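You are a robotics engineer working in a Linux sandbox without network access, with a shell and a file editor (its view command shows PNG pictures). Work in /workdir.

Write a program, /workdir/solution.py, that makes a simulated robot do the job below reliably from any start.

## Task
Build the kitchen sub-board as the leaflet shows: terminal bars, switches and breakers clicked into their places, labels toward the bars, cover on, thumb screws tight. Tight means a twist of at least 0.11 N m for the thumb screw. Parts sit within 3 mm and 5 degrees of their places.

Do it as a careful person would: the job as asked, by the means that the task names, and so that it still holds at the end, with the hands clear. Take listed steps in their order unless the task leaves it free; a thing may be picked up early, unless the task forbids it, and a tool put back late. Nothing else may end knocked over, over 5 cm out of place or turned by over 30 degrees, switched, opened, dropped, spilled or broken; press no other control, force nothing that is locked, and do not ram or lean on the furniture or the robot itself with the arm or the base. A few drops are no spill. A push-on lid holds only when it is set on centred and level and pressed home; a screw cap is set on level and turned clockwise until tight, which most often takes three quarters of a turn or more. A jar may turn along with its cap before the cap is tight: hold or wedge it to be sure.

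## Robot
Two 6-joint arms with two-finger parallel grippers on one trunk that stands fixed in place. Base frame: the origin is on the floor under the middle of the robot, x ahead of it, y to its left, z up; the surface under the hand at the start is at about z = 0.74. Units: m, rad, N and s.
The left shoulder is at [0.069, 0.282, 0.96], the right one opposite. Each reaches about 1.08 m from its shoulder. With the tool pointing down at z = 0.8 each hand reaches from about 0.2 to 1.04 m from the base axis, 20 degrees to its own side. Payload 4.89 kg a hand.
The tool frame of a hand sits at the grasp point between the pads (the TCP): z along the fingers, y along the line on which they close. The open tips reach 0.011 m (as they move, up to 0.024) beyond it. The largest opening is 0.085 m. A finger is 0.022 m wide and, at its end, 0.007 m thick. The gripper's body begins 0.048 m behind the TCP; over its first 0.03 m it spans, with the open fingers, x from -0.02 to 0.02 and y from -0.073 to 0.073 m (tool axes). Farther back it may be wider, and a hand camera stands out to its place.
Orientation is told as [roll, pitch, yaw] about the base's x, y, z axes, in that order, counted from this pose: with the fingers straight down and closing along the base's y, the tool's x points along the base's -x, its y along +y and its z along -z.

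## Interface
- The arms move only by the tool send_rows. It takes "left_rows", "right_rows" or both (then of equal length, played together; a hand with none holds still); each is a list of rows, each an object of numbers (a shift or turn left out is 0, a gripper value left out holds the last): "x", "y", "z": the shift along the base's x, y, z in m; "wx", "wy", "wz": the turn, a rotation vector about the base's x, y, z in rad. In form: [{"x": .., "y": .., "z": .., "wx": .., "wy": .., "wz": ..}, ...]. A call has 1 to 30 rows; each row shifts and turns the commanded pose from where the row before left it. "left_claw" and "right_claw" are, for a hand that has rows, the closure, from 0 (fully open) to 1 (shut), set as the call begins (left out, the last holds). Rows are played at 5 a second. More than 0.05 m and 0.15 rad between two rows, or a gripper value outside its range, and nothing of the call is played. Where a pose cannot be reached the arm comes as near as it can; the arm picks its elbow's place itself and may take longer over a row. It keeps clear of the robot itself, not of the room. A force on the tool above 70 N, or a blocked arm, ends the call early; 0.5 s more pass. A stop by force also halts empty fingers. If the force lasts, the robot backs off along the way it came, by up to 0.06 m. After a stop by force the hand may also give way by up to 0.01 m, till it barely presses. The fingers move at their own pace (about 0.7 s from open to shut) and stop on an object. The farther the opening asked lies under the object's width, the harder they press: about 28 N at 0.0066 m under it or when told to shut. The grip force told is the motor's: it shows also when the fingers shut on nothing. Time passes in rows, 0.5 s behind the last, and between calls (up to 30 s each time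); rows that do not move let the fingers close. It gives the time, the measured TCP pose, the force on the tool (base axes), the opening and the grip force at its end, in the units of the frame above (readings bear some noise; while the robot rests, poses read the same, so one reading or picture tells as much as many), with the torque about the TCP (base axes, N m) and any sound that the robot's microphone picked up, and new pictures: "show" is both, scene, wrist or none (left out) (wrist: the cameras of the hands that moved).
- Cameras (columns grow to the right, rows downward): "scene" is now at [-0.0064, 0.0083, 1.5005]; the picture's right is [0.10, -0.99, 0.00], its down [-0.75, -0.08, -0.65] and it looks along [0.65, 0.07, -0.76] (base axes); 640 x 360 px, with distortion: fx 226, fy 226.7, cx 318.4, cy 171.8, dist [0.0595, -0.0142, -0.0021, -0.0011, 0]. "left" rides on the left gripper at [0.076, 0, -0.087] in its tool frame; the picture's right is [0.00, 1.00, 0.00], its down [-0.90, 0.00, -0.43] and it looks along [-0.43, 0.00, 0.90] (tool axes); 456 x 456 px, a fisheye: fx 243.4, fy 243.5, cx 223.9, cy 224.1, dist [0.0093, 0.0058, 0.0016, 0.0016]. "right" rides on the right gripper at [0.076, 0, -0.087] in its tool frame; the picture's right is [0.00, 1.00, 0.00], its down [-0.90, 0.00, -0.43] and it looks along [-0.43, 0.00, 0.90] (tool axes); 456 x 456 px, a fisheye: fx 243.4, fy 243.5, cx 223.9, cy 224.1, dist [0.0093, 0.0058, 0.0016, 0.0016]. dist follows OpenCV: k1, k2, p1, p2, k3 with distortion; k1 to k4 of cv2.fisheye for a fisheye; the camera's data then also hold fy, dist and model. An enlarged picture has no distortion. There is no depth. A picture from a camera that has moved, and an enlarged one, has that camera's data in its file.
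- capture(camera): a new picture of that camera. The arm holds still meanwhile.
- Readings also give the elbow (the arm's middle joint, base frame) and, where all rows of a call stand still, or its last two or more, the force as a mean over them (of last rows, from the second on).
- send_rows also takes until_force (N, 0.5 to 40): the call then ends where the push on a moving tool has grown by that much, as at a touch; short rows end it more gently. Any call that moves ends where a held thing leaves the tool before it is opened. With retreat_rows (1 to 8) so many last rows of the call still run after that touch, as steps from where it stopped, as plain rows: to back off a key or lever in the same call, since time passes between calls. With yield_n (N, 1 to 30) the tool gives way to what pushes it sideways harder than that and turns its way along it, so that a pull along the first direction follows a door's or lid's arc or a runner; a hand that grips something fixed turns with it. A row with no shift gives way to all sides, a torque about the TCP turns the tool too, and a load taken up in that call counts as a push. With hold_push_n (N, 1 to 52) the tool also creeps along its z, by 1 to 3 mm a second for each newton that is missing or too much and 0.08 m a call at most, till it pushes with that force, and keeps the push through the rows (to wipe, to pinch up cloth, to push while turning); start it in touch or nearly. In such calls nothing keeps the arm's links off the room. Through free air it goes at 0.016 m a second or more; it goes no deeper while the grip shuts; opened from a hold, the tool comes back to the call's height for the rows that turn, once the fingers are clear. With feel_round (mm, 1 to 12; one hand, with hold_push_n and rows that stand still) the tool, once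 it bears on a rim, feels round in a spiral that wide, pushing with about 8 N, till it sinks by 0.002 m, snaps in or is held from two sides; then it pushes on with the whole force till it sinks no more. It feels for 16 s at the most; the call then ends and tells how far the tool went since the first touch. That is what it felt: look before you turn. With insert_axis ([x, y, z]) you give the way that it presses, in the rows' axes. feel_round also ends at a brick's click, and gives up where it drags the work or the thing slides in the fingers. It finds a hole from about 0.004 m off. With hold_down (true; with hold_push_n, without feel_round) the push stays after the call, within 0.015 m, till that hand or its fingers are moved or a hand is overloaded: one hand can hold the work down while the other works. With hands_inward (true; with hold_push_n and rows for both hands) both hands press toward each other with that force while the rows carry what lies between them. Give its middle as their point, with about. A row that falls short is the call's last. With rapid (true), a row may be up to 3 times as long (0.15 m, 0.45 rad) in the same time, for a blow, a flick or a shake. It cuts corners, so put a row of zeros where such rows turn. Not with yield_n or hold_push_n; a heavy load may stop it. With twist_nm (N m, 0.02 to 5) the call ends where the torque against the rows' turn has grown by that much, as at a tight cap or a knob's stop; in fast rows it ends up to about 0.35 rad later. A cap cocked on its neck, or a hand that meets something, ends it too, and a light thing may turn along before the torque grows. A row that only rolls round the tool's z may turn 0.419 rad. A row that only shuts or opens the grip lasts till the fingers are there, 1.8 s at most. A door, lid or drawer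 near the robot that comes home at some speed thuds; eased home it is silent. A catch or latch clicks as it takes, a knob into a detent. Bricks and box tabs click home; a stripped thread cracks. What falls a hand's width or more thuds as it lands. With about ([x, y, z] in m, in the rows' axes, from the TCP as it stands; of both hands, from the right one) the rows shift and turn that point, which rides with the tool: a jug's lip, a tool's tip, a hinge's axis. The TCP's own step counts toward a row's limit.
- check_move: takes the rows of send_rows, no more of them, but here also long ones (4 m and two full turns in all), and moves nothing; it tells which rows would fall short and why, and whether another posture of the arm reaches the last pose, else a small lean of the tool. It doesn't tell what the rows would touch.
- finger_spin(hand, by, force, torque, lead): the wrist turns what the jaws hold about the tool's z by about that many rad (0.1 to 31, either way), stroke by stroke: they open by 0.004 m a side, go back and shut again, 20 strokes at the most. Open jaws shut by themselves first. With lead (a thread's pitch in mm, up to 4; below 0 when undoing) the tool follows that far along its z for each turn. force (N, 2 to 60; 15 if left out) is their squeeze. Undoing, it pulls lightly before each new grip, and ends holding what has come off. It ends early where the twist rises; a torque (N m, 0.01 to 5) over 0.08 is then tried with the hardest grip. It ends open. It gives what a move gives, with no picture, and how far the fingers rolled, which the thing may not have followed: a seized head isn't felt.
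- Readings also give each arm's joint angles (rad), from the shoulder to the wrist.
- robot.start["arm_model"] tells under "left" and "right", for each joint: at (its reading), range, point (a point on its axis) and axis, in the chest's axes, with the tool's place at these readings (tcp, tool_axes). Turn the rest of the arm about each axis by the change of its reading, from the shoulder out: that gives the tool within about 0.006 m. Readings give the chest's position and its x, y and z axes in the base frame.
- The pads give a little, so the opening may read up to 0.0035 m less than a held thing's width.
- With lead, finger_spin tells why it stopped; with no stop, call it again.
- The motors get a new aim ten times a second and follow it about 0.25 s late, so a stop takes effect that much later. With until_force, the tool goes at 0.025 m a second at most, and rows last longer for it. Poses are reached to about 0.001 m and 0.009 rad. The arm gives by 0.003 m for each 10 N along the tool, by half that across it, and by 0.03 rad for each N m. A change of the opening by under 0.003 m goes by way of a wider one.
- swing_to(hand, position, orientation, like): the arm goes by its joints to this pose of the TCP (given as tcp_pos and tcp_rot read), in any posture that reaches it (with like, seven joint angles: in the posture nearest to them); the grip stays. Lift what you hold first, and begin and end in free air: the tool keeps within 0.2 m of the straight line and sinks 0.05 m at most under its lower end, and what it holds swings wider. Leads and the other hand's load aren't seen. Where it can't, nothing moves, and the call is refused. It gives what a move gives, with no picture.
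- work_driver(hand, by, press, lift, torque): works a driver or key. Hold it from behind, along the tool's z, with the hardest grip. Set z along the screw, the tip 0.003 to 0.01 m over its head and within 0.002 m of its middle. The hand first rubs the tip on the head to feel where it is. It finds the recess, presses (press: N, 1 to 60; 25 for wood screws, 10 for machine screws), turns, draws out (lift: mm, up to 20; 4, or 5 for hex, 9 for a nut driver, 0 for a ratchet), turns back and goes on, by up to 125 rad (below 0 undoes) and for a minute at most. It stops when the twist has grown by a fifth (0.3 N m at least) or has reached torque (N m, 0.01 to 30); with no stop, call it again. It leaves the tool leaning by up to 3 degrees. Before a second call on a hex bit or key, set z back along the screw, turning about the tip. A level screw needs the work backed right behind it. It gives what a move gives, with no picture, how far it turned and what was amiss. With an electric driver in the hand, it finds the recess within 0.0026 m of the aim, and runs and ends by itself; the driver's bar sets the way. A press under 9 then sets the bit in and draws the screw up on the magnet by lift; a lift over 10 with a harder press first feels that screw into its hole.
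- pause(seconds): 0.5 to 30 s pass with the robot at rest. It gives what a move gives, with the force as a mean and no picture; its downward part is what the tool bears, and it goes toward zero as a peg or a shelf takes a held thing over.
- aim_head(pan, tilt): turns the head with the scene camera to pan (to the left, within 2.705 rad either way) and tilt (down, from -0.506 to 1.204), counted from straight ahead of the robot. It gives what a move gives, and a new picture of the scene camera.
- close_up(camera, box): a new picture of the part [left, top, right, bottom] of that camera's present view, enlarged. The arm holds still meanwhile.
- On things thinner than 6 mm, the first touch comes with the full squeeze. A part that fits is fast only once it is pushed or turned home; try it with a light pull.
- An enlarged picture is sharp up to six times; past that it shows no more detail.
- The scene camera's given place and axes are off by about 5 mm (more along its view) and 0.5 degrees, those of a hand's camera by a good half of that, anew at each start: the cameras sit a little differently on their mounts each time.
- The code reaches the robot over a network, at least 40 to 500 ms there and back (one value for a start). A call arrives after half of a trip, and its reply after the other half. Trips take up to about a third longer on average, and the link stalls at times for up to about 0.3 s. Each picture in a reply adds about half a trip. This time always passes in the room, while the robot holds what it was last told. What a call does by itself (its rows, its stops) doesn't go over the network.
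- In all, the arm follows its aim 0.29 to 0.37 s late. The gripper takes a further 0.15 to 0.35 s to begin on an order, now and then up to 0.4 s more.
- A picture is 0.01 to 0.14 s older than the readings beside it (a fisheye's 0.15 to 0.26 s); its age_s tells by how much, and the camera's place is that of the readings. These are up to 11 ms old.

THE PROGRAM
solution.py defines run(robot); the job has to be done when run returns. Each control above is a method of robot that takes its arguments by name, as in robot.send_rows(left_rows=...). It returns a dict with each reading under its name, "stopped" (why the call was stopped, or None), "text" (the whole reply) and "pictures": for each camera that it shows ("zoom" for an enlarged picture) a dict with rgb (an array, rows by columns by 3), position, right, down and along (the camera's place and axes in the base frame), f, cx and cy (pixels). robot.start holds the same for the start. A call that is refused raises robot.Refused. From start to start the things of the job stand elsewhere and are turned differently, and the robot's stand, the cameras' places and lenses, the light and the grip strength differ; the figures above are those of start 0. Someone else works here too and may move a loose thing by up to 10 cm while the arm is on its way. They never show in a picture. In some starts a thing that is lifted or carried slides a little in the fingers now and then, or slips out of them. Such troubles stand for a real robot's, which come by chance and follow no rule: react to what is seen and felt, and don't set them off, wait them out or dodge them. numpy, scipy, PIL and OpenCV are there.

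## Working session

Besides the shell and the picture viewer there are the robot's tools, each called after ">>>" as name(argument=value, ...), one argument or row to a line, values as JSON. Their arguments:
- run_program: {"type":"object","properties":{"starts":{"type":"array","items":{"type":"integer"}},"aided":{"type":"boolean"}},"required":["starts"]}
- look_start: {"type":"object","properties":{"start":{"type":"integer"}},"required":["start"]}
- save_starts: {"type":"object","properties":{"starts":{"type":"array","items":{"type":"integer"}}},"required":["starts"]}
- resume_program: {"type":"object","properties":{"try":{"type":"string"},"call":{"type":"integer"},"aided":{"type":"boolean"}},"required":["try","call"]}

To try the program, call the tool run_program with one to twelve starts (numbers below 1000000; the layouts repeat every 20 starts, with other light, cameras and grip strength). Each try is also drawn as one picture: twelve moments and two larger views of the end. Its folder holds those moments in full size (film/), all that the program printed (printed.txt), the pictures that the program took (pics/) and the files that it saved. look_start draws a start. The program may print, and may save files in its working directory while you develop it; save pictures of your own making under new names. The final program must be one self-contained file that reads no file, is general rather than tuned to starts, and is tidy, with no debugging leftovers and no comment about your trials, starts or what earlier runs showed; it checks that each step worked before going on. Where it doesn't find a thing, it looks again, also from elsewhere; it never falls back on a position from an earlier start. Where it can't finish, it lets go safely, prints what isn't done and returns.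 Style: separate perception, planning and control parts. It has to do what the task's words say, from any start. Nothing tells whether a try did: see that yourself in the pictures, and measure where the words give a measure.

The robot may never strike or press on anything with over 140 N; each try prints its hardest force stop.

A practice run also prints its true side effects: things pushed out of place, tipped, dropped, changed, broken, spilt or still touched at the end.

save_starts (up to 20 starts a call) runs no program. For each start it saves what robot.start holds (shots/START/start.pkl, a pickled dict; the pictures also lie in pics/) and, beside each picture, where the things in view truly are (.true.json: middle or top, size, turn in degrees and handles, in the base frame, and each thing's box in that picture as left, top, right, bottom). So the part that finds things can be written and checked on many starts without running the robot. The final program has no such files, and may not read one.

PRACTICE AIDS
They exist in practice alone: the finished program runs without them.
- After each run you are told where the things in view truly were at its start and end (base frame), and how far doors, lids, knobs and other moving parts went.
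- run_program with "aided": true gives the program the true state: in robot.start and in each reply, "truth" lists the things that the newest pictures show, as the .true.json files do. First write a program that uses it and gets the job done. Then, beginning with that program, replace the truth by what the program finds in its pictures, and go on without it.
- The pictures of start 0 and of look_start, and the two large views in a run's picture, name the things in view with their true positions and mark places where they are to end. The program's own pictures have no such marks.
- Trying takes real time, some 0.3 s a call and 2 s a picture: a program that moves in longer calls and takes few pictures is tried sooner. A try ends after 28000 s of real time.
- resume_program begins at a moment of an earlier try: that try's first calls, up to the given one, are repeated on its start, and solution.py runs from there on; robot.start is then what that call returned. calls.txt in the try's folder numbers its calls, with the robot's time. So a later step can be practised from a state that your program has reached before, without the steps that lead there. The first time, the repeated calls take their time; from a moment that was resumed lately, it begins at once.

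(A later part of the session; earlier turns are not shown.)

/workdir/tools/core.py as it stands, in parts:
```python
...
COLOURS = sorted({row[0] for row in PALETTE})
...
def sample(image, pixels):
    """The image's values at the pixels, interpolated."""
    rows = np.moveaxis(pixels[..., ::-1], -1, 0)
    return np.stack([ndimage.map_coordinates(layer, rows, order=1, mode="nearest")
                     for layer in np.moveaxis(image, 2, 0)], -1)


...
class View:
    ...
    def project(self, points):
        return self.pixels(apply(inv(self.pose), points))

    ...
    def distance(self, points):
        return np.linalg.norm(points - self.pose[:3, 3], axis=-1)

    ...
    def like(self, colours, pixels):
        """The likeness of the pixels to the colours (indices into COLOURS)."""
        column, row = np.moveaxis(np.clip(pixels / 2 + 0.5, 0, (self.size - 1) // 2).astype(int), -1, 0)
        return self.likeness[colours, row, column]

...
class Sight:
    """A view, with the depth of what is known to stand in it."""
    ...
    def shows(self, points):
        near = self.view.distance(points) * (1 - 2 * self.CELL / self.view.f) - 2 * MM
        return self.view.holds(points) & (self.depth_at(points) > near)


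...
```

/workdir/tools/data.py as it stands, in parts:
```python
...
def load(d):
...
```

```bash
cd /workdir && cat src/f_control.py src/g_job.py dev/survey0.py tools/build.py
```

```text
# ======================================================================================
# Control
# ======================================================================================

ROW_KEYS = ("x", "y", "z", "wx", "wy", "wz")
WIDE_BOX = (96, 40, 352, 296)   # the part of a hand camera's picture that the fingers leave free


class Slip(Setback):
    """What was held has left the fingers."""


def thinned(start, poses):
    """As few of the close-set poses as keep each step within a row's limits."""
    kept = [start]
    for pose, following in zip(poses, poses[1:]):
        distance, angle = apart(kept[-1], following)
        if distance > 0.046 or angle > 0.135:
            kept.append(pose)
    return kept[1:] + poses[-1:]


class Hand:
    """One arm's hand: its readings, its camera and its motions."""

    def __init__(self, robot, name):
        self.robot, self.name = robot, name
        self.arm, self.camera = Arm(name), Camera()
        self.load = self.hold = self.width = None   # what it holds, that thing's pose in the tool, how wide
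        self._note(robot.start)
        picture = robot.start["pictures"].get(name) or robot.capture(camera=name)["pictures"][name]
        self.mount = inv(self.pose) @ stated_pose(picture)
        self.lens = picture["f"], np.array([picture["cx"], picture["cy"]]), picture["rgb"].shape[0]

    def _note(self, reply):
        axes = Rotation.from_euler("xyz", reply[f"{self.name}_tcp_rot"]).as_matrix()
        self.pose = frame(axes, reply[f"{self.name}_tcp_pos"]) @ DOWN
        self.opening = reply[f"{self.name}_opening"]
        if self.load:
            self.load.pose = self.pose @ self.hold
            if self.opening < self.width - 5 * MM:
                self.load = None
                raise Slip("it slipped out of the fingers")
        return reply

    @property
    def rig(self):
        load = self.load.shape.solids(2 * MM).at(self.hold) if self.load else None
        return Rig(self.arm, self.opening, load)

    def _send(self, steps, opening=None, **options):
        options[f"{self.name}_rows"] = [dict(zip(ROW_KEYS, map(float, step))) for step in steps]
        if opening is not None:
            options[f"{self.name}_claw"] = float(np.clip(1 - opening / WIDEST, 0, 1))
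        try:
            return self._note(self.robot.send_rows(**options))
        except self.robot.Refused as refusal:
            raise Setback(f"a move was refused: {refusal}") from refusal

    def _play(self, poses, rest, **options):
        steps = [step_between(a, b) for a, b in zip([self.pose, *poses], poses)]
        return self._send(steps + [np.zeros(6)] * rest, **options)

    def follow(self, waypoints):
        """Goes through the waypoints in free air and comes to rest."""
        stops = [self.pose, *waypoints]
        poses = [pose for a, b in zip(stops, stops[1:]) if max(apart(a, b)) > 1e-4
                 for pose in thinned(a, self.arm.sweep(a, b))]
        while poses:
            now, poses = line(self.pose, poses[0], 0.049, 0.148) + poses[1:24], poses[24:]
            reply = self._play(now, 0 if poses else 2)
            if apart(self.pose, now[-1])[0] > 0.01:
                raise Setback(f"the arm fell short ({reply['stopped']})")

    def settle(self, goal, within=0.35 * MM):
        """Goes to a pose close by, and corrects until the hand is there."""
        for _ in range(4):
            distance, angle = apart(self.pose, goal)
            if distance < within and angle < 0.007:
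                break
            self._play(line(self.pose, goal, 0.01, 0.05), 1)

    def feel(self, goal, force, length=5 * MM):
        """Goes straight to the goal unless the push grows by the force. Returns the reply."""
        return self._play(line(self.pose, goal, max(length, apart(self.pose, goal)[0] / 28)), 0, until_force=force)

    def spread(self, opening):
        """Sets the fingers to an opening; what they held is let go."""
        self.load = None
        if abs(opening - self.opening) > 1.5 * MM:
            self._send([np.zeros(6)] * 3, opening)

    def shut(self):
        self._send([np.zeros(6)] * 3, 0.0)

    def take(self, part, width):
        """Shuts the fingers on the part, which they centre and square up."""
        self.shut()
        if abs(self.opening - width) > 4 * MM:
            raise Setback(f"the fingers shut to {self.opening / MM:.0f} mm, not on {width / MM:.0f} mm")
        self.load, self.hold, self.width = part, inv(self.pose) @ part.pose, width

    def look(self, points=None):
        """A picture of the points, or a wide one."""
        box = WIDE_BOX
        if points is not None:
            f, centre, size = self.lens
            local = apply(inv(self.pose @ self.mount), points)
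            pixels = centre + f * unit(local[:, :2]) * np.arctan2(np.hypot(*local[:, :2].T), local[:, 2])[:, None]
            low, high = np.clip([pixels.min(0), pixels.max(0)], 50, size - 50)
            half = max((high - low).max() / 2, 38)
            middle = np.clip((low + high) / 2, half + 30, size - half - 30)
            box = np.clip([*(middle - half), *(middle + half)], 0, size)
        reply = self._note(self.robot.close_up(camera=self.name, box=[int(side) for side in box]))
        return View(reply["pictures"]["zoom"], self.camera, [(hand_shape(self.opening), self.pose)])


class Head:
    def __init__(self, robot):
        self.robot, self.camera = robot, Camera()

    def look(self, pan, tilt):
        whole = self.robot.aim_head(pan=pan, tilt=tilt)["pictures"]["scene"]
        centre, half = np.array([whole["cx"], whole["cy"]]), whole["f"] * np.array([0.62, 0.35])
        box = np.clip([centre - half, centre + half], 0, whole["rgb"].shape[1::-1])
        reply = self.robot.close_up(camera="scene", box=[int(side) for side in box.ravel()])
        return View(reply["pictures"]["zoom"], self.camera)
# ======================================================================================
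# The job
# ======================================================================================

STATIONS = {"left": ((0.58, 0.22), (0.81, 0.22), (0.81, 0.56), (0.58, 0.56)),
            "right": ((0.58, -0.12), (0.81, -0.12), (0.81, -0.46), (0.58, -0.46))}
MORE_STATIONS = {"left": ((0.42, 0.3), (0.7, 0.05), (0.7, 0.4), (0.7, 0.72), (0.42, 0.6)),
                 "right": ((0.42, -0.1), (0.7, -0.29), (0.7, -0.62), (0.42, -0.45))}
STATION_HEIGHT = 0.35
SQUINTS = ((0, 0, 0), (0, 0, 1.9), (0, 0.4, 0), (0.45, 0, 0), (0, 0, -1.9), (0, -0.4, 0), (-0.3, 0, 0))
TRIES = 8


class Unfinished(Exception):
    """The job cannot be finished."""


def around(thing, pose, border):
    """The corners of a box around the thing at this pose, with a border at its sides."""
    corners = apply(pose, thing.shape.corners)
    low, high = corners.min(0) - (border, border, 0), corners.max(0) + (border, border, 0)
    return np.array(list(itertools.product(*zip(low, high))))


class Job:
    def __init__(self, robot):
        self.scene = Scene()
        self.head = Head(robot)
        self.hands = {name: Hand(robot, name) for name in STATIONS}
        self.tight = []

    # ---- getting about

    def travel(self, hand, goal):
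        hand.follow(route(hand.rig, hand.pose, goal, self.scene, self.scene.obstacles(hand.load)))

    def hover(self, hand, pose):
        """Brings the hand to travelling height over the pose, or as near to that as is free."""
        self.travel(hand, perch(hand.rig, pose, self.scene, self.scene.obstacles(hand.load)))

    def station(self, x, y):
        return shift(x, y, self.scene.table_z + STATION_HEIGHT) @ DOWN

    def park(self, hand):
        goal = self.station(0.42, 0.64 * hand.arm.side)
        if apart(hand.pose, goal)[0] > 0.02:
            self.travel(hand, goal)

    def use(self, name):
        """That hand, once the other is out of its way."""
        for other in self.hands.values():
            if other.name != name:
                self.park(other)
        return self.hands[name]

    # ---- looking

    def survey(self, stations):
        """Wide pictures from the stations."""
        views = []
        for name in sorted(stations, key=lambda name: -self.hands[name].arm.side * -self.hands[name].pose[1, 3]):
            hand = self.use(name)
            for x, y in stations[name]:
                self.hover(hand, self.station(x, y))
                views.append(hand.look())
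        return views

    def calibrate(self, hand):
        """Finds how the hand's camera sits, from pictures of the box taken at several angles."""
        scene, box, views = self.scene, self.scene.box, []
        middle = apply(box.pose, box.shape.middle)
        for forward, sideways, roll in SQUINTS:
            pose = hand.arm.pose_at(middle, unit(np.array([forward, sideways * hand.arm.side, -1])), roll)
            pose = shift(*(middle - apply(pose @ hand.mount, 0.29 * Z))) @ pose
            if len(views) < 5 and hand.rig.slack([pose], scene.obstacles()) > 0:
                self.travel(hand, pose)
                views.append(hand.look(around(box, box.pose, 0)))
        if not scene.calibrate(hand.camera, views):
            raise Setback("the pictures of the box do not agree")

    def find(self, things):
        """Looks for things that are not where they were, from near their last place and then from elsewhere."""
        views = []
        last = [thing.pose[:2, 3] for thing in things if thing.pose is not None]
        for thing in things:
            thing.pose = None
        near = {name: [s for s in STATIONS[name] if any(np.hypot(*(place - s - (0.05, 0))) < 0.3 for place in last)]
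                for name in STATIONS}
        far = {name: [s for s in STATIONS[name] if s not in near[name]] for name in STATIONS}
        for stations, thorough in ((near, False), ({}, True), (far, False), (MORE_STATIONS, False), ({}, True)):
            views += self.survey({name: places for name, places in stations.items() if places})
            for thing in things:
                if thing.pose is None and views:
                    self.scene.search(thing, views, thorough)
            if all(thing.pose is not None for thing in things):
                return
        raise Setback("not found: " + ", ".join(thing.name for thing in things if thing.pose is None))

    def take_stock(self):
        """Surveys the table, calibrates both hand cameras and finds everything."""
        scene = self.scene
        views = self.survey(STATIONS)
        for hand in self.hands.values():
            self.park(hand)
        head_views = [self.head.look(pan, 0.62) for pan in (0.2, -0.3)]
        for camera in (self.head.camera, *(hand.camera for hand in self.hands.values())):
            camera.balance([view for view in views + head_views if view.camera is camera], scene.table_z)
        scene.search(scene.box, views, rough=True)
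        for stand in scene.stands:
            scene.search(stand, views + head_views, rough=True)
        for name in self.hands:
            self.persist(f"calibrating the {name} camera", self.calibrate_on_box, name)
        for thing in sorted(scene.parts, key=lambda part: part.colour in ("slate", "dark")) + scene.boards:
            scene.search(thing, views)

    def calibrate_on_box(self, name):
        if self.scene.box.pose is None:
            self.find([self.scene.box])
        self.calibrate(self.use(name))

    def check_part(self, hand, part, border):
        """Brings a loose part's pose up to date. Tells whether it is still where it was."""
        before = part.pose
        if not self.scene.track(part, [hand.look(around(part, before, border))]):
            self.find([part])
        distance, angle = apart(before, part.pose)
        return distance < 4 * MM and angle < 0.08

    def check_load(self, hand, border):
        """Measures, in one picture, how the part sits in the fingers and where the box is."""
        scene, part = self.scene, hand.load
        seat = scene.box.pose @ part.seat
        view = hand.look(np.r_[around(part, part.pose, 5 * MM), around(part, seat, border)])
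        if not scene.track_held(part, view, hand.pose):
            raise Setback("it does not sit in the fingers as it should")
        hand.hold = inv(hand.pose) @ part.pose
        before = scene.box.pose
        if not scene.track(scene.box, [view]):
            self.hover(hand, hand.pose)
            self.find([scene.box])
        return apart(before, scene.box.pose)[0] < 5 * MM

    # ---- handling

    def pick(self, part, shunned):
        """Picks the part up. Returns the hand and the plan."""
        if part.pose is None:
            self.find([part])
        for _ in range(4):
            plan = plan_transfer(self.scene, part, [hand.arm for hand in self.hands.values()], shunned)
            hand = self.use(plan.arm.name)
            ready = plan.tool @ shift(z=-standoff(part, plan.tool, plan.opening))
            hand.spread(plan.opening)
            self.hover(hand, part.pose @ ready)
            if self.check_part(hand, part, 0.035):
                self.travel(hand, part.pose @ ready)
                if self.check_part(hand, part, 0.012):
                    break
        else:
            raise Setback("it is never where it was seen last")
        grip = part.pose @ plan.tool
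        shunned.append(grip)
        hand.settle(part.pose @ ready, 1 * MM)
        hand.feel(grip, 4)
        if apart(hand.pose, grip)[0] > 2.5 * MM:
            hand.follow([part.pose @ ready])
            raise Setback("a finger met something on the way down")
        hand.settle(grip, 0.7 * MM)
        hand.take(part, plan.width)
        hand.hold = squared(hand.hold, inv(plan.tool))
        hand.follow([shift(z=0.025) @ hand.pose])
        shunned.pop()
        return hand, plan

    def let_go(self, hand):
        """Opens the fingers a little and draws the hand back from the part."""
        part, opening = hand.load, hand.width + 2 * RELEASE_GAP
        back = standoff(part, inv(hand.hold), opening)
        hand.spread(opening)
        hand.follow([hand.pose @ shift(z=-back)])

    def set_down(self, hand, targets=()):
        """Sets what the hand holds down at one of the targets, or else at any free place."""
        scene, part = self.scene, hand.load
        self.hover(hand, hand.pose)
        if scene.track_held(part, hand.look(around(part, part.pose, 0.015)), hand.pose):
            hand.hold = inv(hand.pose) @ part.pose
        tool, obstacles = inv(hand.hold), scene.obstacles(part)
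        for group in itertools.chain([targets], set_down_targets(scene, part)):
            choice = best_put(hand.arm, [t for t in group if lean(t @ tool) < MOST_LEAN + 0.2], tool, hand.width, obstacles)
            if choice:
                goal = choice[1] @ tool
                self.travel(hand, shift(z=0.015) @ goal)
                hand.feel(shift(z=-5 * MM) @ goal, 3, 3 * MM)
                self.let_go(hand)
                return
        raise Setback("there is no place to set it down")

    def seated_tool(self, hand, seat):
        """Where the tool is once its load sits at this seat, if the hand has room there."""
        goal = self.scene.box.pose @ seat @ inv(hand.hold)
        if Rig(hand.arm, hand.width).slack([goal], self.scene.obstacles(hand.load)) < -1.5 * MM:
            raise Setback("held as it is, the hand has no room at the seat")
        return goal

    def insert(self, hand, seat):
        """Brings the hand's load over its seat and pushes it home."""
        part, box = hand.load, self.scene.box
        for _ in range(3):
            self.hover(hand, self.seated_tool(hand, seat))
            if self.check_load(hand, 0.08):
                break
        for attempt in range(5):
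            lead_in = shift(*box.pose[:3, :3] @ part.lead_in)
            start = lead_in @ self.seated_tool(hand, seat)
            if attempt == 0:
                self.travel(hand, shift(z=max(0.0, hand.pose[2, 3] - start[2, 3])) @ start)
            hand.feel(start, 4)
            met = apart(hand.pose, start)[0] > 2 * MM
            if met:
                hand.follow([shift(z=6 * MM) @ hand.pose])
            if not self.check_load(hand, 0.05):
                raise Setback("the box has moved")
            if not met and self.push_home(hand, self.seated_tool(hand, seat), attempt):
                return
        raise Setback("it does not go into its seat")

    def push_home(self, hand, goal, attempt):
        """One push from over the seat. Tells whether the part went home; if not, it is lifted again."""
        part = hand.load
        over = shift(z=part.lead_in[2]) @ goal
        hand.settle(over)
        force = part.push * (1 + 0.2 * attempt)
        reply = hand.feel(shift(z=-3 * MM - force * 0.3 * MM) @ goal, force, 3 * MM)
        short = hand.pose[2, 3] - goal[2, 3]
        if short < 1.5 * MM or "snap" in str(reply.get("heard")):
            if not part.clicks:
                return True
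            height = hand.pose[2, 3]
            hand.feel(shift(z=4 * MM) @ hand.pose, 3, 1 * MM)
            if hand.pose[2, 3] - height < 2.2 * MM:
                return True
        hand.follow([shift(z=over[2, 3] - hand.pose[2, 3]) @ hand.pose])
        return False

    def fit(self, part, shunned):
        """Takes the part to its seat, if need be by way of other places, and checks it there."""
        scene = self.scene
        for _ in range(4):
            hand, plan = self.pick(part, shunned)
            if plan.to_seat:
                break
            self.set_down(hand, [plan.target])
        else:
            raise Setback("setting it down does not bring it nearer to its seat")
        seat = min((part.seat @ spin for spin in alike(part)),
                   key=lambda seat: apart(scene.box.pose @ seat, plan.target)[1])
        self.insert(hand, seat)
        self.let_go(hand)
        hand.spread(max(hand.opening, 0.06))
        if not scene.confirm(part, hand.look(around(part, scene.box.pose @ part.seat, 0.04))):
            raise Setback("it is not in its seat")

    def recover(self):
        """Frees both hands and brings the scene up to date."""
        for hand in self.hands.values():
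            if hand.load:
                self.set_down(hand)
            self.hover(hand, hand.pose)
        views = self.survey(STATIONS)
        for thing in (self.scene.box, *self.scene.loose):
            if thing.pose is not None and not self.scene.track(thing, views):
                thing.pose = None
        for thing in (self.scene.box, *self.scene.loose):
            if thing.pose is None:
                self.scene.search(thing, views)
        if self.scene.box.pose is None:
            self.find([self.scene.box])

    def persist(self, what, step, *arguments):
        """Does a step; after a setback it takes stock and tries again."""
        for attempt in range(TRIES):
            try:
                if attempt:
                    self.recover()
                return step(*arguments)
            except Setback as setback:
                print(f"{what}: {setback}")
        raise Unfinished(what)

    def build(self):
        self.take_stock()
        for part in self.scene.parts:
            self.persist(f"fitting the {part.name}", self.fit, part, [])


def run(robot):
    job = Job(robot)
    job.build()
import pickle
def run(robot):
    log=[]; truth={}; last=robot.start
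    R0=np.diag([-1.,1.,-1.])
    def note(o):
        t=o.get('truth',[]); t=t if isinstance(t,list) else t.get('things',[])
        for k in t:
            if 'size' in k: truth[(k['name'],tuple(np.round(k['centre'],2)))]=k
    def pose(h): return frame(Rotation.from_euler('xyz',last[h+'_tcp_rot']).as_matrix()@R0,last[h+'_tcp_pos'])
    def go(**goals):
        nonlocal last
        n=max(len(line(pose(h),g)) for h,g in goals.items()); a={}
        for h,g in goals.items():
            a[h+'_rows']=[dict(zip(('x','y','z','wx','wy','wz'),map(float,step_between(pose(h),g)/n)))]*n+[{}]*2
        last=robot.send_rows(**a)
    def shot(h,box,tag):
        o=robot.close_up(camera=h,box=[int(b) for b in box]); note(o)
        log.append(dict(tag=tag,hand=h,pic=o['pictures']['zoom'],read={k:v for k,v in last.items() if k not in('pictures','truth')}))
    note(robot.start)
    for x,yl,yr in((0.536,0.22,-0.46),(0.816,0.22,-0.46),(0.816,0.56,-0.12),(0.536,0.56,-0.12)):
        go(left=frame(R0,(x,yl,1.09)),right=frame(R0,(x,yr,1.09)))
        for h in('left','right'): shot(h,[96,40,352,296],'survey')
    go(left=frame(R0,(0.42,0.66,1.08)),right=frame(R0,(0.42,-0.62,1.08)))
    for pan in(0.2,-0.3):
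        o=robot.aim_head(pan=pan,tilt=0.62); p=o['pictures']['scene']; f=p['f']
        shot('scene',[p['cx']-0.62*f,p['cy']-0.35*f,p['cx']+0.62*f,p['cy']+0.35*f],'head')
    pickle.dump((log,list(truth.values()),{k:v for k,v in robot.start.items() if k!='truth'}),open('log.pkl','wb'))
import glob,sys
"""build.py [dev files...] : joins src/*.py (and dev/<name>.py) into solution.py"""
parts=[open(f).read().strip('\n') for f in sorted(glob.glob('/workdir/src/*.py'))]
core='\n\n\n'.join(parts)+'\n'
open('/workdir/tools/core.py','w').write(core)
extra=''.join('\n\n'+open(f'/workdir/dev/{n}.py').read() for n in sys.argv[1:] if n!='-')
if '-' not in sys.argv: open('/workdir/solution.py','w').write(core+extra)
compile(core+extra,'solution.py','exec')
```

```bash
cd /workdir && cat tools/data.py tools/pal0.py tools/palfit.py tools/tsearch.py tools/dbg.py; head -40 tab.txt
```

```text
import sys,glob,pickle,time
sys.path.insert(0,'/workdir/tools')
import core
from core import *
np.set_printoptions(precision=2,suppress=True,linewidth=170)
NAMES={'sub-board back box':'back box','sub-board cover':'cover','red main switch':'main switch','grey trip switch':'trip switch','purple hob breaker':'hob breaker','orange oven breaker':'oven breaker','teal socket breaker':'socket breaker','yellow light breaker':'light breaker','sub-board leaflet':'leaflet stand'}
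def load(d):
    log,truth,start=pickle.load(open(d+'/log.pkl','rb'))
    cams={k:Camera() for k in('left','right','scene')}; views=[]
    for l in log:
        h=l['hand']; parts=[]
        if h!='scene':
            r=l['read']; parts=[(hand_shape(0.085),frame(Rotation.from_euler('xyz',r[h+'_tcp_rot']).as_matrix(),r[h+'_tcp_pos'])@DOWN)]
        views.append(View(l['pic'],cams[h],parts))
    for c in cams.values(): c.balance([v for v in views if v.camera is c],0.74)
    T={}
    for t in truth:
        n=NAMES.get(t['name'],t['name'])
        if n=='thumb screw':
            n='first thumb screw' if 'first thumb screw' not in T or np.linalg.norm(np.subtract(T['first thumb screw']['centre'],t['centre']))<0.015 else 'second thumb screw'
        if n=='sub-board parts board': n='board with block' if t['size'][2]>0.02 else 'plain board'
        T[n]=t
    return views,cams,T
def everything(s): return [s.box,*s.stands,*s.boards,*s.parts]
def true_pose(th,t):
    R=turn(Z*np.radians(t['yaw']))
    return shift(*(np.array(t['centre'])-apply(R,th.shape.middle)))@R
def draw(view,things,img=None,col=(0,255,0),k=2):
    if img is None: img=cv2.resize(np.clip(view.rgb,0,255).astype(np.uint8),None,fx=k,fy=k,interpolation=cv2.INTER_CUBIC)
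    for th in things:
        if th.pose is None: continue
        o=Outline(Sight(view,[t for t in things if t is not th and t.pose is not None and 'board' not in t.name]),th.shape,th.pose)
        for p,pl in zip(view.project(apply(th.pose,o.points)),o.plain):
            x,y=np.round((p+0.5)*k-0.5).astype(int)
            if 0<=y<img.shape[0] and 0<=x<img.shape[1]: img[y,x]=col if pl else (255,0,255)
    return img
def labels(view,things,step=2):
    g=np.dstack(np.meshgrid(*(np.arange(0,n,step) for n in view.size))); D=np.full(g.shape[:2],np.inf); L=np.full(g.shape[:2],'table',object)
    for shape,pose,ok in [(s,p,False) for s,p in view.robot_parts]+things:
        c=view.project(apply(pose,shape.corners)); m=((g>=c.min(0))&(g<=c.max(0))).all(2)
        if not m.any(): continue
        d,p=view.cast(shape,pose,g[m])[:2]; near=d<D[m]; idx=tuple(i[near] for i in np.nonzero(m))
        D[idx]=d[near]; L[idx]=shape.colours[p[near]] if ok else 'x'
    return L
from data import *
class NoCol:
    pass
core.colour_scorer=lambda *a:(lambda p:np.zeros(1))
S={}
for d in sorted(glob.glob('/workdir/runs/009_*')):
    views,cams,T=load(d); s=Scene(); print(d[-3:],[c.table for c in cams.values()])
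    for v in views:
        things=[]
        for th in everything(s): th.pose=true_pose(th,T[th.name]) if th.name in T else None
        for th in everything(s):
            if th.pose is None: continue
            ok=T[th.name]['tilt']==0; pose=th.pose
            if ok and v.holds(apply(pose,th.shape.middle),-50) and 'stand' not in th.name:
                f=fit_edges(s.sights([v],th),th.shape,pose,doubt((4,4,1),(0.01,0.01,0.02)),reach=5); pose=f.pose; ok=f.edges>0.5 or 'board' in th.name
            things.append((th.shape,pose,ok))
        L=labels(v,things); t=tints(cv2.pyrDown(v.rgb),v.camera.table)
        g=np.dstack(np.meshgrid(*(np.arange(0,n,2) for n in v.size))); r=np.dstack([(g-v.centre)/v.f,np.ones(g.shape[:2])])@v.pose[:3,:3].T
        P=v.pose[:3,3]+r*((0.74-v.pose[2,3])/r[...,2])[...,None]; yb=T['back box']['centre'][1]
        L[(L=='table')&~((P[...,0]>0.3)&(P[...,0]<0.8)&(abs(P[...,1]-yb)<0.5))]='x'
        for c in set(L.ravel())-{'x'}:
            m=L==c; e=ndimage.binary_erosion(m,iterations=3 if c in('table','board','paper') else 1)
            x=t[e if e.sum()>3 or c not in('dark','brass','steel') else m]
            if len(x): S.setdefault(c,[]).append(x[np.random.permutation(len(x))[:60]])
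pickle.dump(S,open('/workdir/tools/samples0.pkl','wb'))
import pickle,sys,re,numpy as np
np.random.seed(0)
S={}
for f in sys.argv[1:]:
    for c,v in pickle.load(open(f,'rb')).items(): S.setdefault(c,[]).extend(v)
K=dict(table=2,board=2,block=1,paper=2,white=2,label=2,grey=2,steel=2,slate=2,dark=2,brass=1)
rows=[]
for c in sorted(S):
    x=np.concatenate(S[c]).astype(float); k=K.get(c,2)
    xs=(x-x.mean(0))/np.array([0.03,0.03,0.25]); u=np.linalg.svd(xs,full_matrices=False)[2][0]; o=np.argsort(xs@u)
    mu=np.array([np.median(x[i],0) for i in np.array_split(o,k)]); sd=np.tile(x.std(0),(k,1))*0.6; w=np.ones(k)/k
    for it in range(40):
        q=(((x[:,None]-mu)/sd)**2).sum(2); p=w*(1+q/6)**-4.5/sd.prod(1); r=p/p.sum(1,keepdims=True); uu=r*9/(6+q)
        mu=(uu.T@x)/uu.sum(0)[:,None]; sd=np.sqrt(np.array([(uu[:,j,None]*(x-mu[j])**2).sum(0)/r[:,j].sum() for j in range(k)])+np.array([0.006,0.008,0.06])**2); w=0.5*r.mean(0)+0.5/k
    print(c,len(x),np.round(r.mean(0),2),np.round(mu,2).tolist(),np.round(sd,3).tolist())
    for j in range(k): rows.append('    ("%s", (%.3f, %.3f, %.2f), (%.3f, %.3f, %.2f)),'%(c,*mu[j],*sd[j]))
rows.append('    ("other", (0.000, -0.100, 0.00), (0.300, 0.300, 1.00)),')
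s=open('/workdir/src/c_perception.py').read()
open('/workdir/src/c_perception.py','w').write(re.sub(r'PALETTE = \(\n.*?\n\)\n','PALETTE = (\n'+'\n'.join(rows)+'\n)\n',s,flags=re.S))
from data import *
def report(th,fit,T,dt):
    t=T.get(th.name)
    if 'screw' in th.name and th.pose is not None: t=min((T[n] for n in T if 'screw' in n),key=lambda t:np.linalg.norm(t['centre']-th.pose[:3,3]))
    s='%-16s e%.2f c%.2f n%4d %4.1fs'%(th.name[:16],fit.edges,fit.colours,fit.points,dt); bad=th.pose is None
    if th.pose is not None:
        m=apply(th.pose,th.shape.middle); yaw=np.degrees(np.arctan2(th.pose[1,0],th.pose[0,0])); tilt=np.degrees(np.arccos(np.clip(th.pose[2,2],-1,1)))
        if t:
            p=360/th.symmetry; dy=(yaw-t['yaw']+p/2)%p-p/2; d=(m-t['centre'])*1000
            s+=' d %s yaw %+.0f tilt %.0f/%d'%(np.round(d).astype(int),dy,tilt,t['tilt'])
            bad=np.linalg.norm(d)>(15 if 'stand' in th.name else 8) or (abs(dy)>6 and th.symmetry<3 and t['tilt']<45) or abs(tilt-t['tilt'])>9
        else: s+=' at %s yaw %.0f'%(np.round(m,3).tolist(),yaw); bad='other' in th.name
    return s,bad
def go(d,verbose):
    views,cams,T=load(d); s=Scene(); out=[]; t00=time.time()
    wrist=views[:8]
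    def find(th,vs,**k):
        t0=time.time(); fit=s.search(th,vs,**k); line,bad=report(th,fit,T,time.time()-t0)
        if verbose or bad or fit.merit<0.55: out.append(('!' if bad else ' ')+line)
    find(s.box,wrist,rough=True)
    for st in s.stands: find(st,views,rough=True)
    if 'back box' in T:   # stand-in for the calibration
        for h in('left','right'):
            vs=[v for v in wrist if v.camera is cams[h]]; P=true_pose(s.box,T['back box'])
            fit_edges(s.sights(vs,s.box),s.box.shape,P,doubt(0.3,(0.001,0.001,0.005)),reach=5,camera=cams[h])
    for th in sorted(s.parts,key=lambda p:p.colour in('slate','dark'))+s.boards: find(th,wrist)
    print('==',d[-3:],'%.0fs'%(time.time()-t00)); print('\n'.join(out),flush=True)
    pickle.dump({t.name:t.pose for t in everything(s)},open(d+'/found.pkl','wb'))
    return s,views
if __name__=='__main__':
    for a in sys.argv[2:]:
        s,views=go(glob.glob('/workdir/runs/0*_start'+a)[0],sys.argv[1]=='v')
    if sys.argv[1]=='v':
        ims=[draw(v,everything(s),k=1) for v in views]
        r1=np.hstack([ims[i] for i in(1,7,0,6)]); r2=np.hstack([ims[i] for i in(3,5,2,4)]); h=np.hstack(ims[8:]); h=np.pad(h,((0,0),(0,r1.shape[1]-h.shape[1]),(0,0)))
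        cv2.imwrite('/workdir/view/a.png',np.vstack([r1,r2,h])[...,::-1])
from data import *
d=glob.glob('/workdir/runs/0*_start'+sys.argv[1])[0]
views,cams,T=load(d); s=Scene(); F=pickle.load(open(d+'/found.pkl','rb'))
for t in everything(s): t.pose=F[t.name]
for name in sys.argv[2:]:
    th=[t for t in everything(s) if t.name.startswith(name)][0]
    r0=core.refine
    def r(sights,shape,pose,spread,rough=False):
        f=r0(sights,shape,pose,spread,rough); y=lambda p:'%s %4.0f/%2.0f'%(np.round(apply(p,shape.middle)*1000).astype(int),np.degrees(np.arctan2(p[1,0],p[0,0])),np.degrees(np.arccos(p[2,2].clip(-1,1))))
        print('  ',y(pose),'->',y(f.pose),'e%.2f c%.2f n%d'%(f.edges,f.colours,f.points),s.has_room(th,f.pose)); return f
    core.refine=r; print(name,T.get(th.name,{}).get('centre'),T.get(th.name,{}).get('yaw'))
    s.search(th,views if 'stand' in th.name else views[:8],rough='stand' in th.name or 'box' in name); core.refine=r0
== 0 [0.5929, 0.3211, 1.0602] [0.6195, -0.2331, 1.0873] [0.105, 0.86]
  back box     0.681 0.075 0.775 | 96.0 0 0.74 0.811 
  cover        0.54 0.423 0.775 | 5.0 3 0.74 0.809 
  red main swi 0.721 -0.328 0.787 | 98.0 0 0.749 0.825 
  grey trip sw 0.887 -0.251 0.76 | 98.0 90 0.74 0.78 
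  purple hob b 0.591 -0.219 0.787 | -92.0 0 0.749 0.825 
  blue termina 0.863 0.373 0.752 | 20.0 0 0.74 0.765 
  green termin 0.825 0.558 0.752 | 63.0 0 0.74 0.765 
  thumb screw  0.804 0.474 0.763 | -64.0 0 0.749 0.777 
  thumb screw  0.795 0.437 0.763 | -86.0 0 0.749 0.777 
  parts board  0.675 0.375 0.753 | -90.0 0 0.74 0.767 
  parts board  0.661 -0.222 0.744 | -92.0 0 0.74 0.749 
== 1 [0.6416, 0.3082, 0.9959] [0.5235, -0.2, 1.0649] [0.086, 0.874]
  back box     0.609 0.065 0.775 | 26.0 0 0.74 0.811 
  cover        0.546 0.36 0.776 | 97.0 5 0.74 0.813 
  red main swi 0.686 -0.41 0.778 | 122.0 0 0.74 0.816 
  grey trip sw 0.77 -0.419 0.758 | -101.0 90 0.74 0.775 
  purple hob b 0.605 -0.235 0.787 | -90.0 0 0.749 0.825 
  blue termina 0.932 0.499 0.752 | -31.0 0 0.74 0.765 
  green termin 0.681 0.548 0.752 | 125.0 0 0.74 0.765 
  thumb screw  0.874 0.421 0.754 | -20.0 0 0.74 0.768 
  thumb screw  0.735 0.324 0.763 | 46.0 0 0.749 0.777 
  parts board  0.675 0.375 0.753 | -90.0 0 0.74 0.767 
  parts board  0.675 -0.235 0.744 | -90.0 0 0.74 0.749 
  leaflet      0.97 0.079 0.873 | -87.0 0 0.74 1.005 
== 2 [0.5925, 0.2824, 1.0692] [0.602, -0.1798, 1.0162] [0.119, 0.922]
  back box     0.528 0.126 0.775 | -164.0 0 0.74 0.811 
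  cover        0.567 0.425 0.776 | -90.0 0 0.749 0.804 
  red main swi 0.602 -0.35 0.783 | 133.0 9 0.739 0.827 
  grey trip sw 0.396 -0.226 0.758 | 22.0 90 0.74 0.775 
  purple hob b 0.539 -0.199 0.787 | -90.0 0 0.749 0.825 
  blue termina 0.852 0.375 0.752 | -84.0 0 0.74 0.765 
  green termin 0.387 0.304 0.752 | -110.0 0 0.74 0.765 
  thumb screw  0.74 0.358 0.763 | 41.0 0 0.749 0.777 
  thumb screw  0.682 0.391 0.763 | -13.0 0 0.749 0.777 
  parts board  0.609 -0.199 0.744 | -90.0 0 0.74 0.749 
  parts board  0.625 0.425 0.753 | -90.0 0 0.74 0.767 
== 3 [0.5565, 0.0673, 1.0339] [0.5417, -0.4109, 1.0537] [-0.115, 0.881]
  back box     0.627 -0.033 0.775 | -110.0 0 0.74 0.811 
  cover        0.592 0.28 0.776 | 104.0 0 0.749 0.804 
```

View /workdir/start0/pics/000_scene.png

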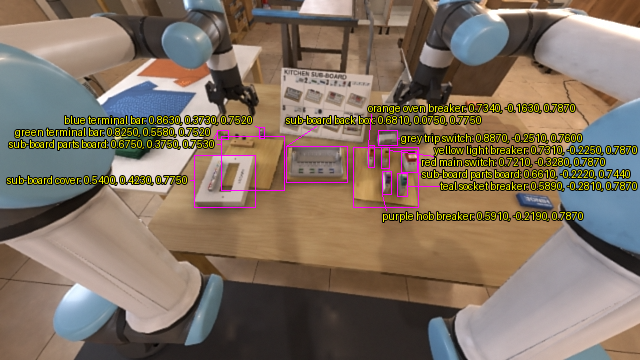

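```bash
cd /workdir/tools && export OMP_NUM_THREADS=1 OPENBLAS_NUM_THREADS=1 && cat > ortho.py <<'EOF'
from data import *
out=[]
for a in sys.argv[1:]:
    d=glob.glob('/workdir/runs/0*_start'+a)[0]
    views,cams,T=load(d)
    g=np.dstack(np.meshgrid(np.arange(1.1,0.28,-0.0025),np.arange(0.8,-0.7,-0.0025),indexing='ij')); P=np.dstack([g,np.full(g.shape[:2],0.749)])
    acc=np.zeros((*g.shape[:2],3)); w=np.zeros(g.shape[:2]); lk=np.zeros(g.shape[:2])
    for v in views[:8]:
        s=Sight(v,[]); m=s.shows(P); px=v.project(P); ww=m*(0.3/v.distance(P))**12
        acc+=ww[...,None]*sample(v.rgb,px); w+=ww; lk+=ww*v.like(COLOURS.index('board'),px)
    im=acc/(w[...,None]+1e-12); lk=lk/(w+1e-12)
    out.append(np.hstack([im,np.dstack([lk*255]*3)]))
cv2.imwrite('/workdir/view/a.png',np.clip(np.vstack(out),0,255).astype(np.uint8)[...,::-1])
EOF
python ortho.py 107 100 103
```

```text
(no output)
```

View /workdir/view/a.png

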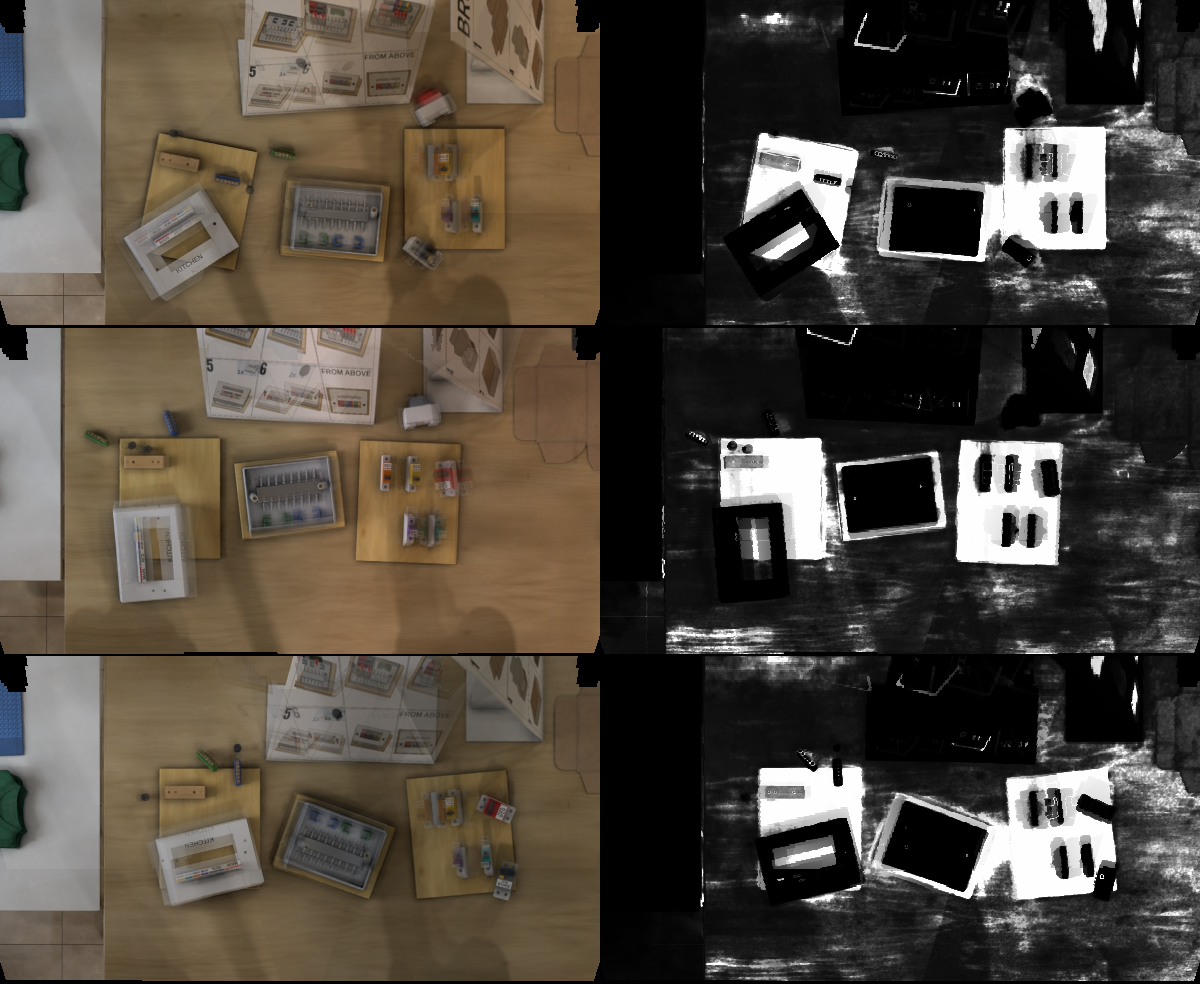

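```bash
cd /workdir && sed -i 's/((0.536,0.22,-0.46),(0.816,0.22,-0.46),(0.816,0.56,-0.12),(0.536,0.56,-0.12))/((0.58,0.22,-0.46),(0.81,0.22,-0.46),(0.81,0.56,-0.12),(0.58,0.56,-0.12))/' dev/survey0.py && python tools/build.py survey0
```

```text
(no output)
```

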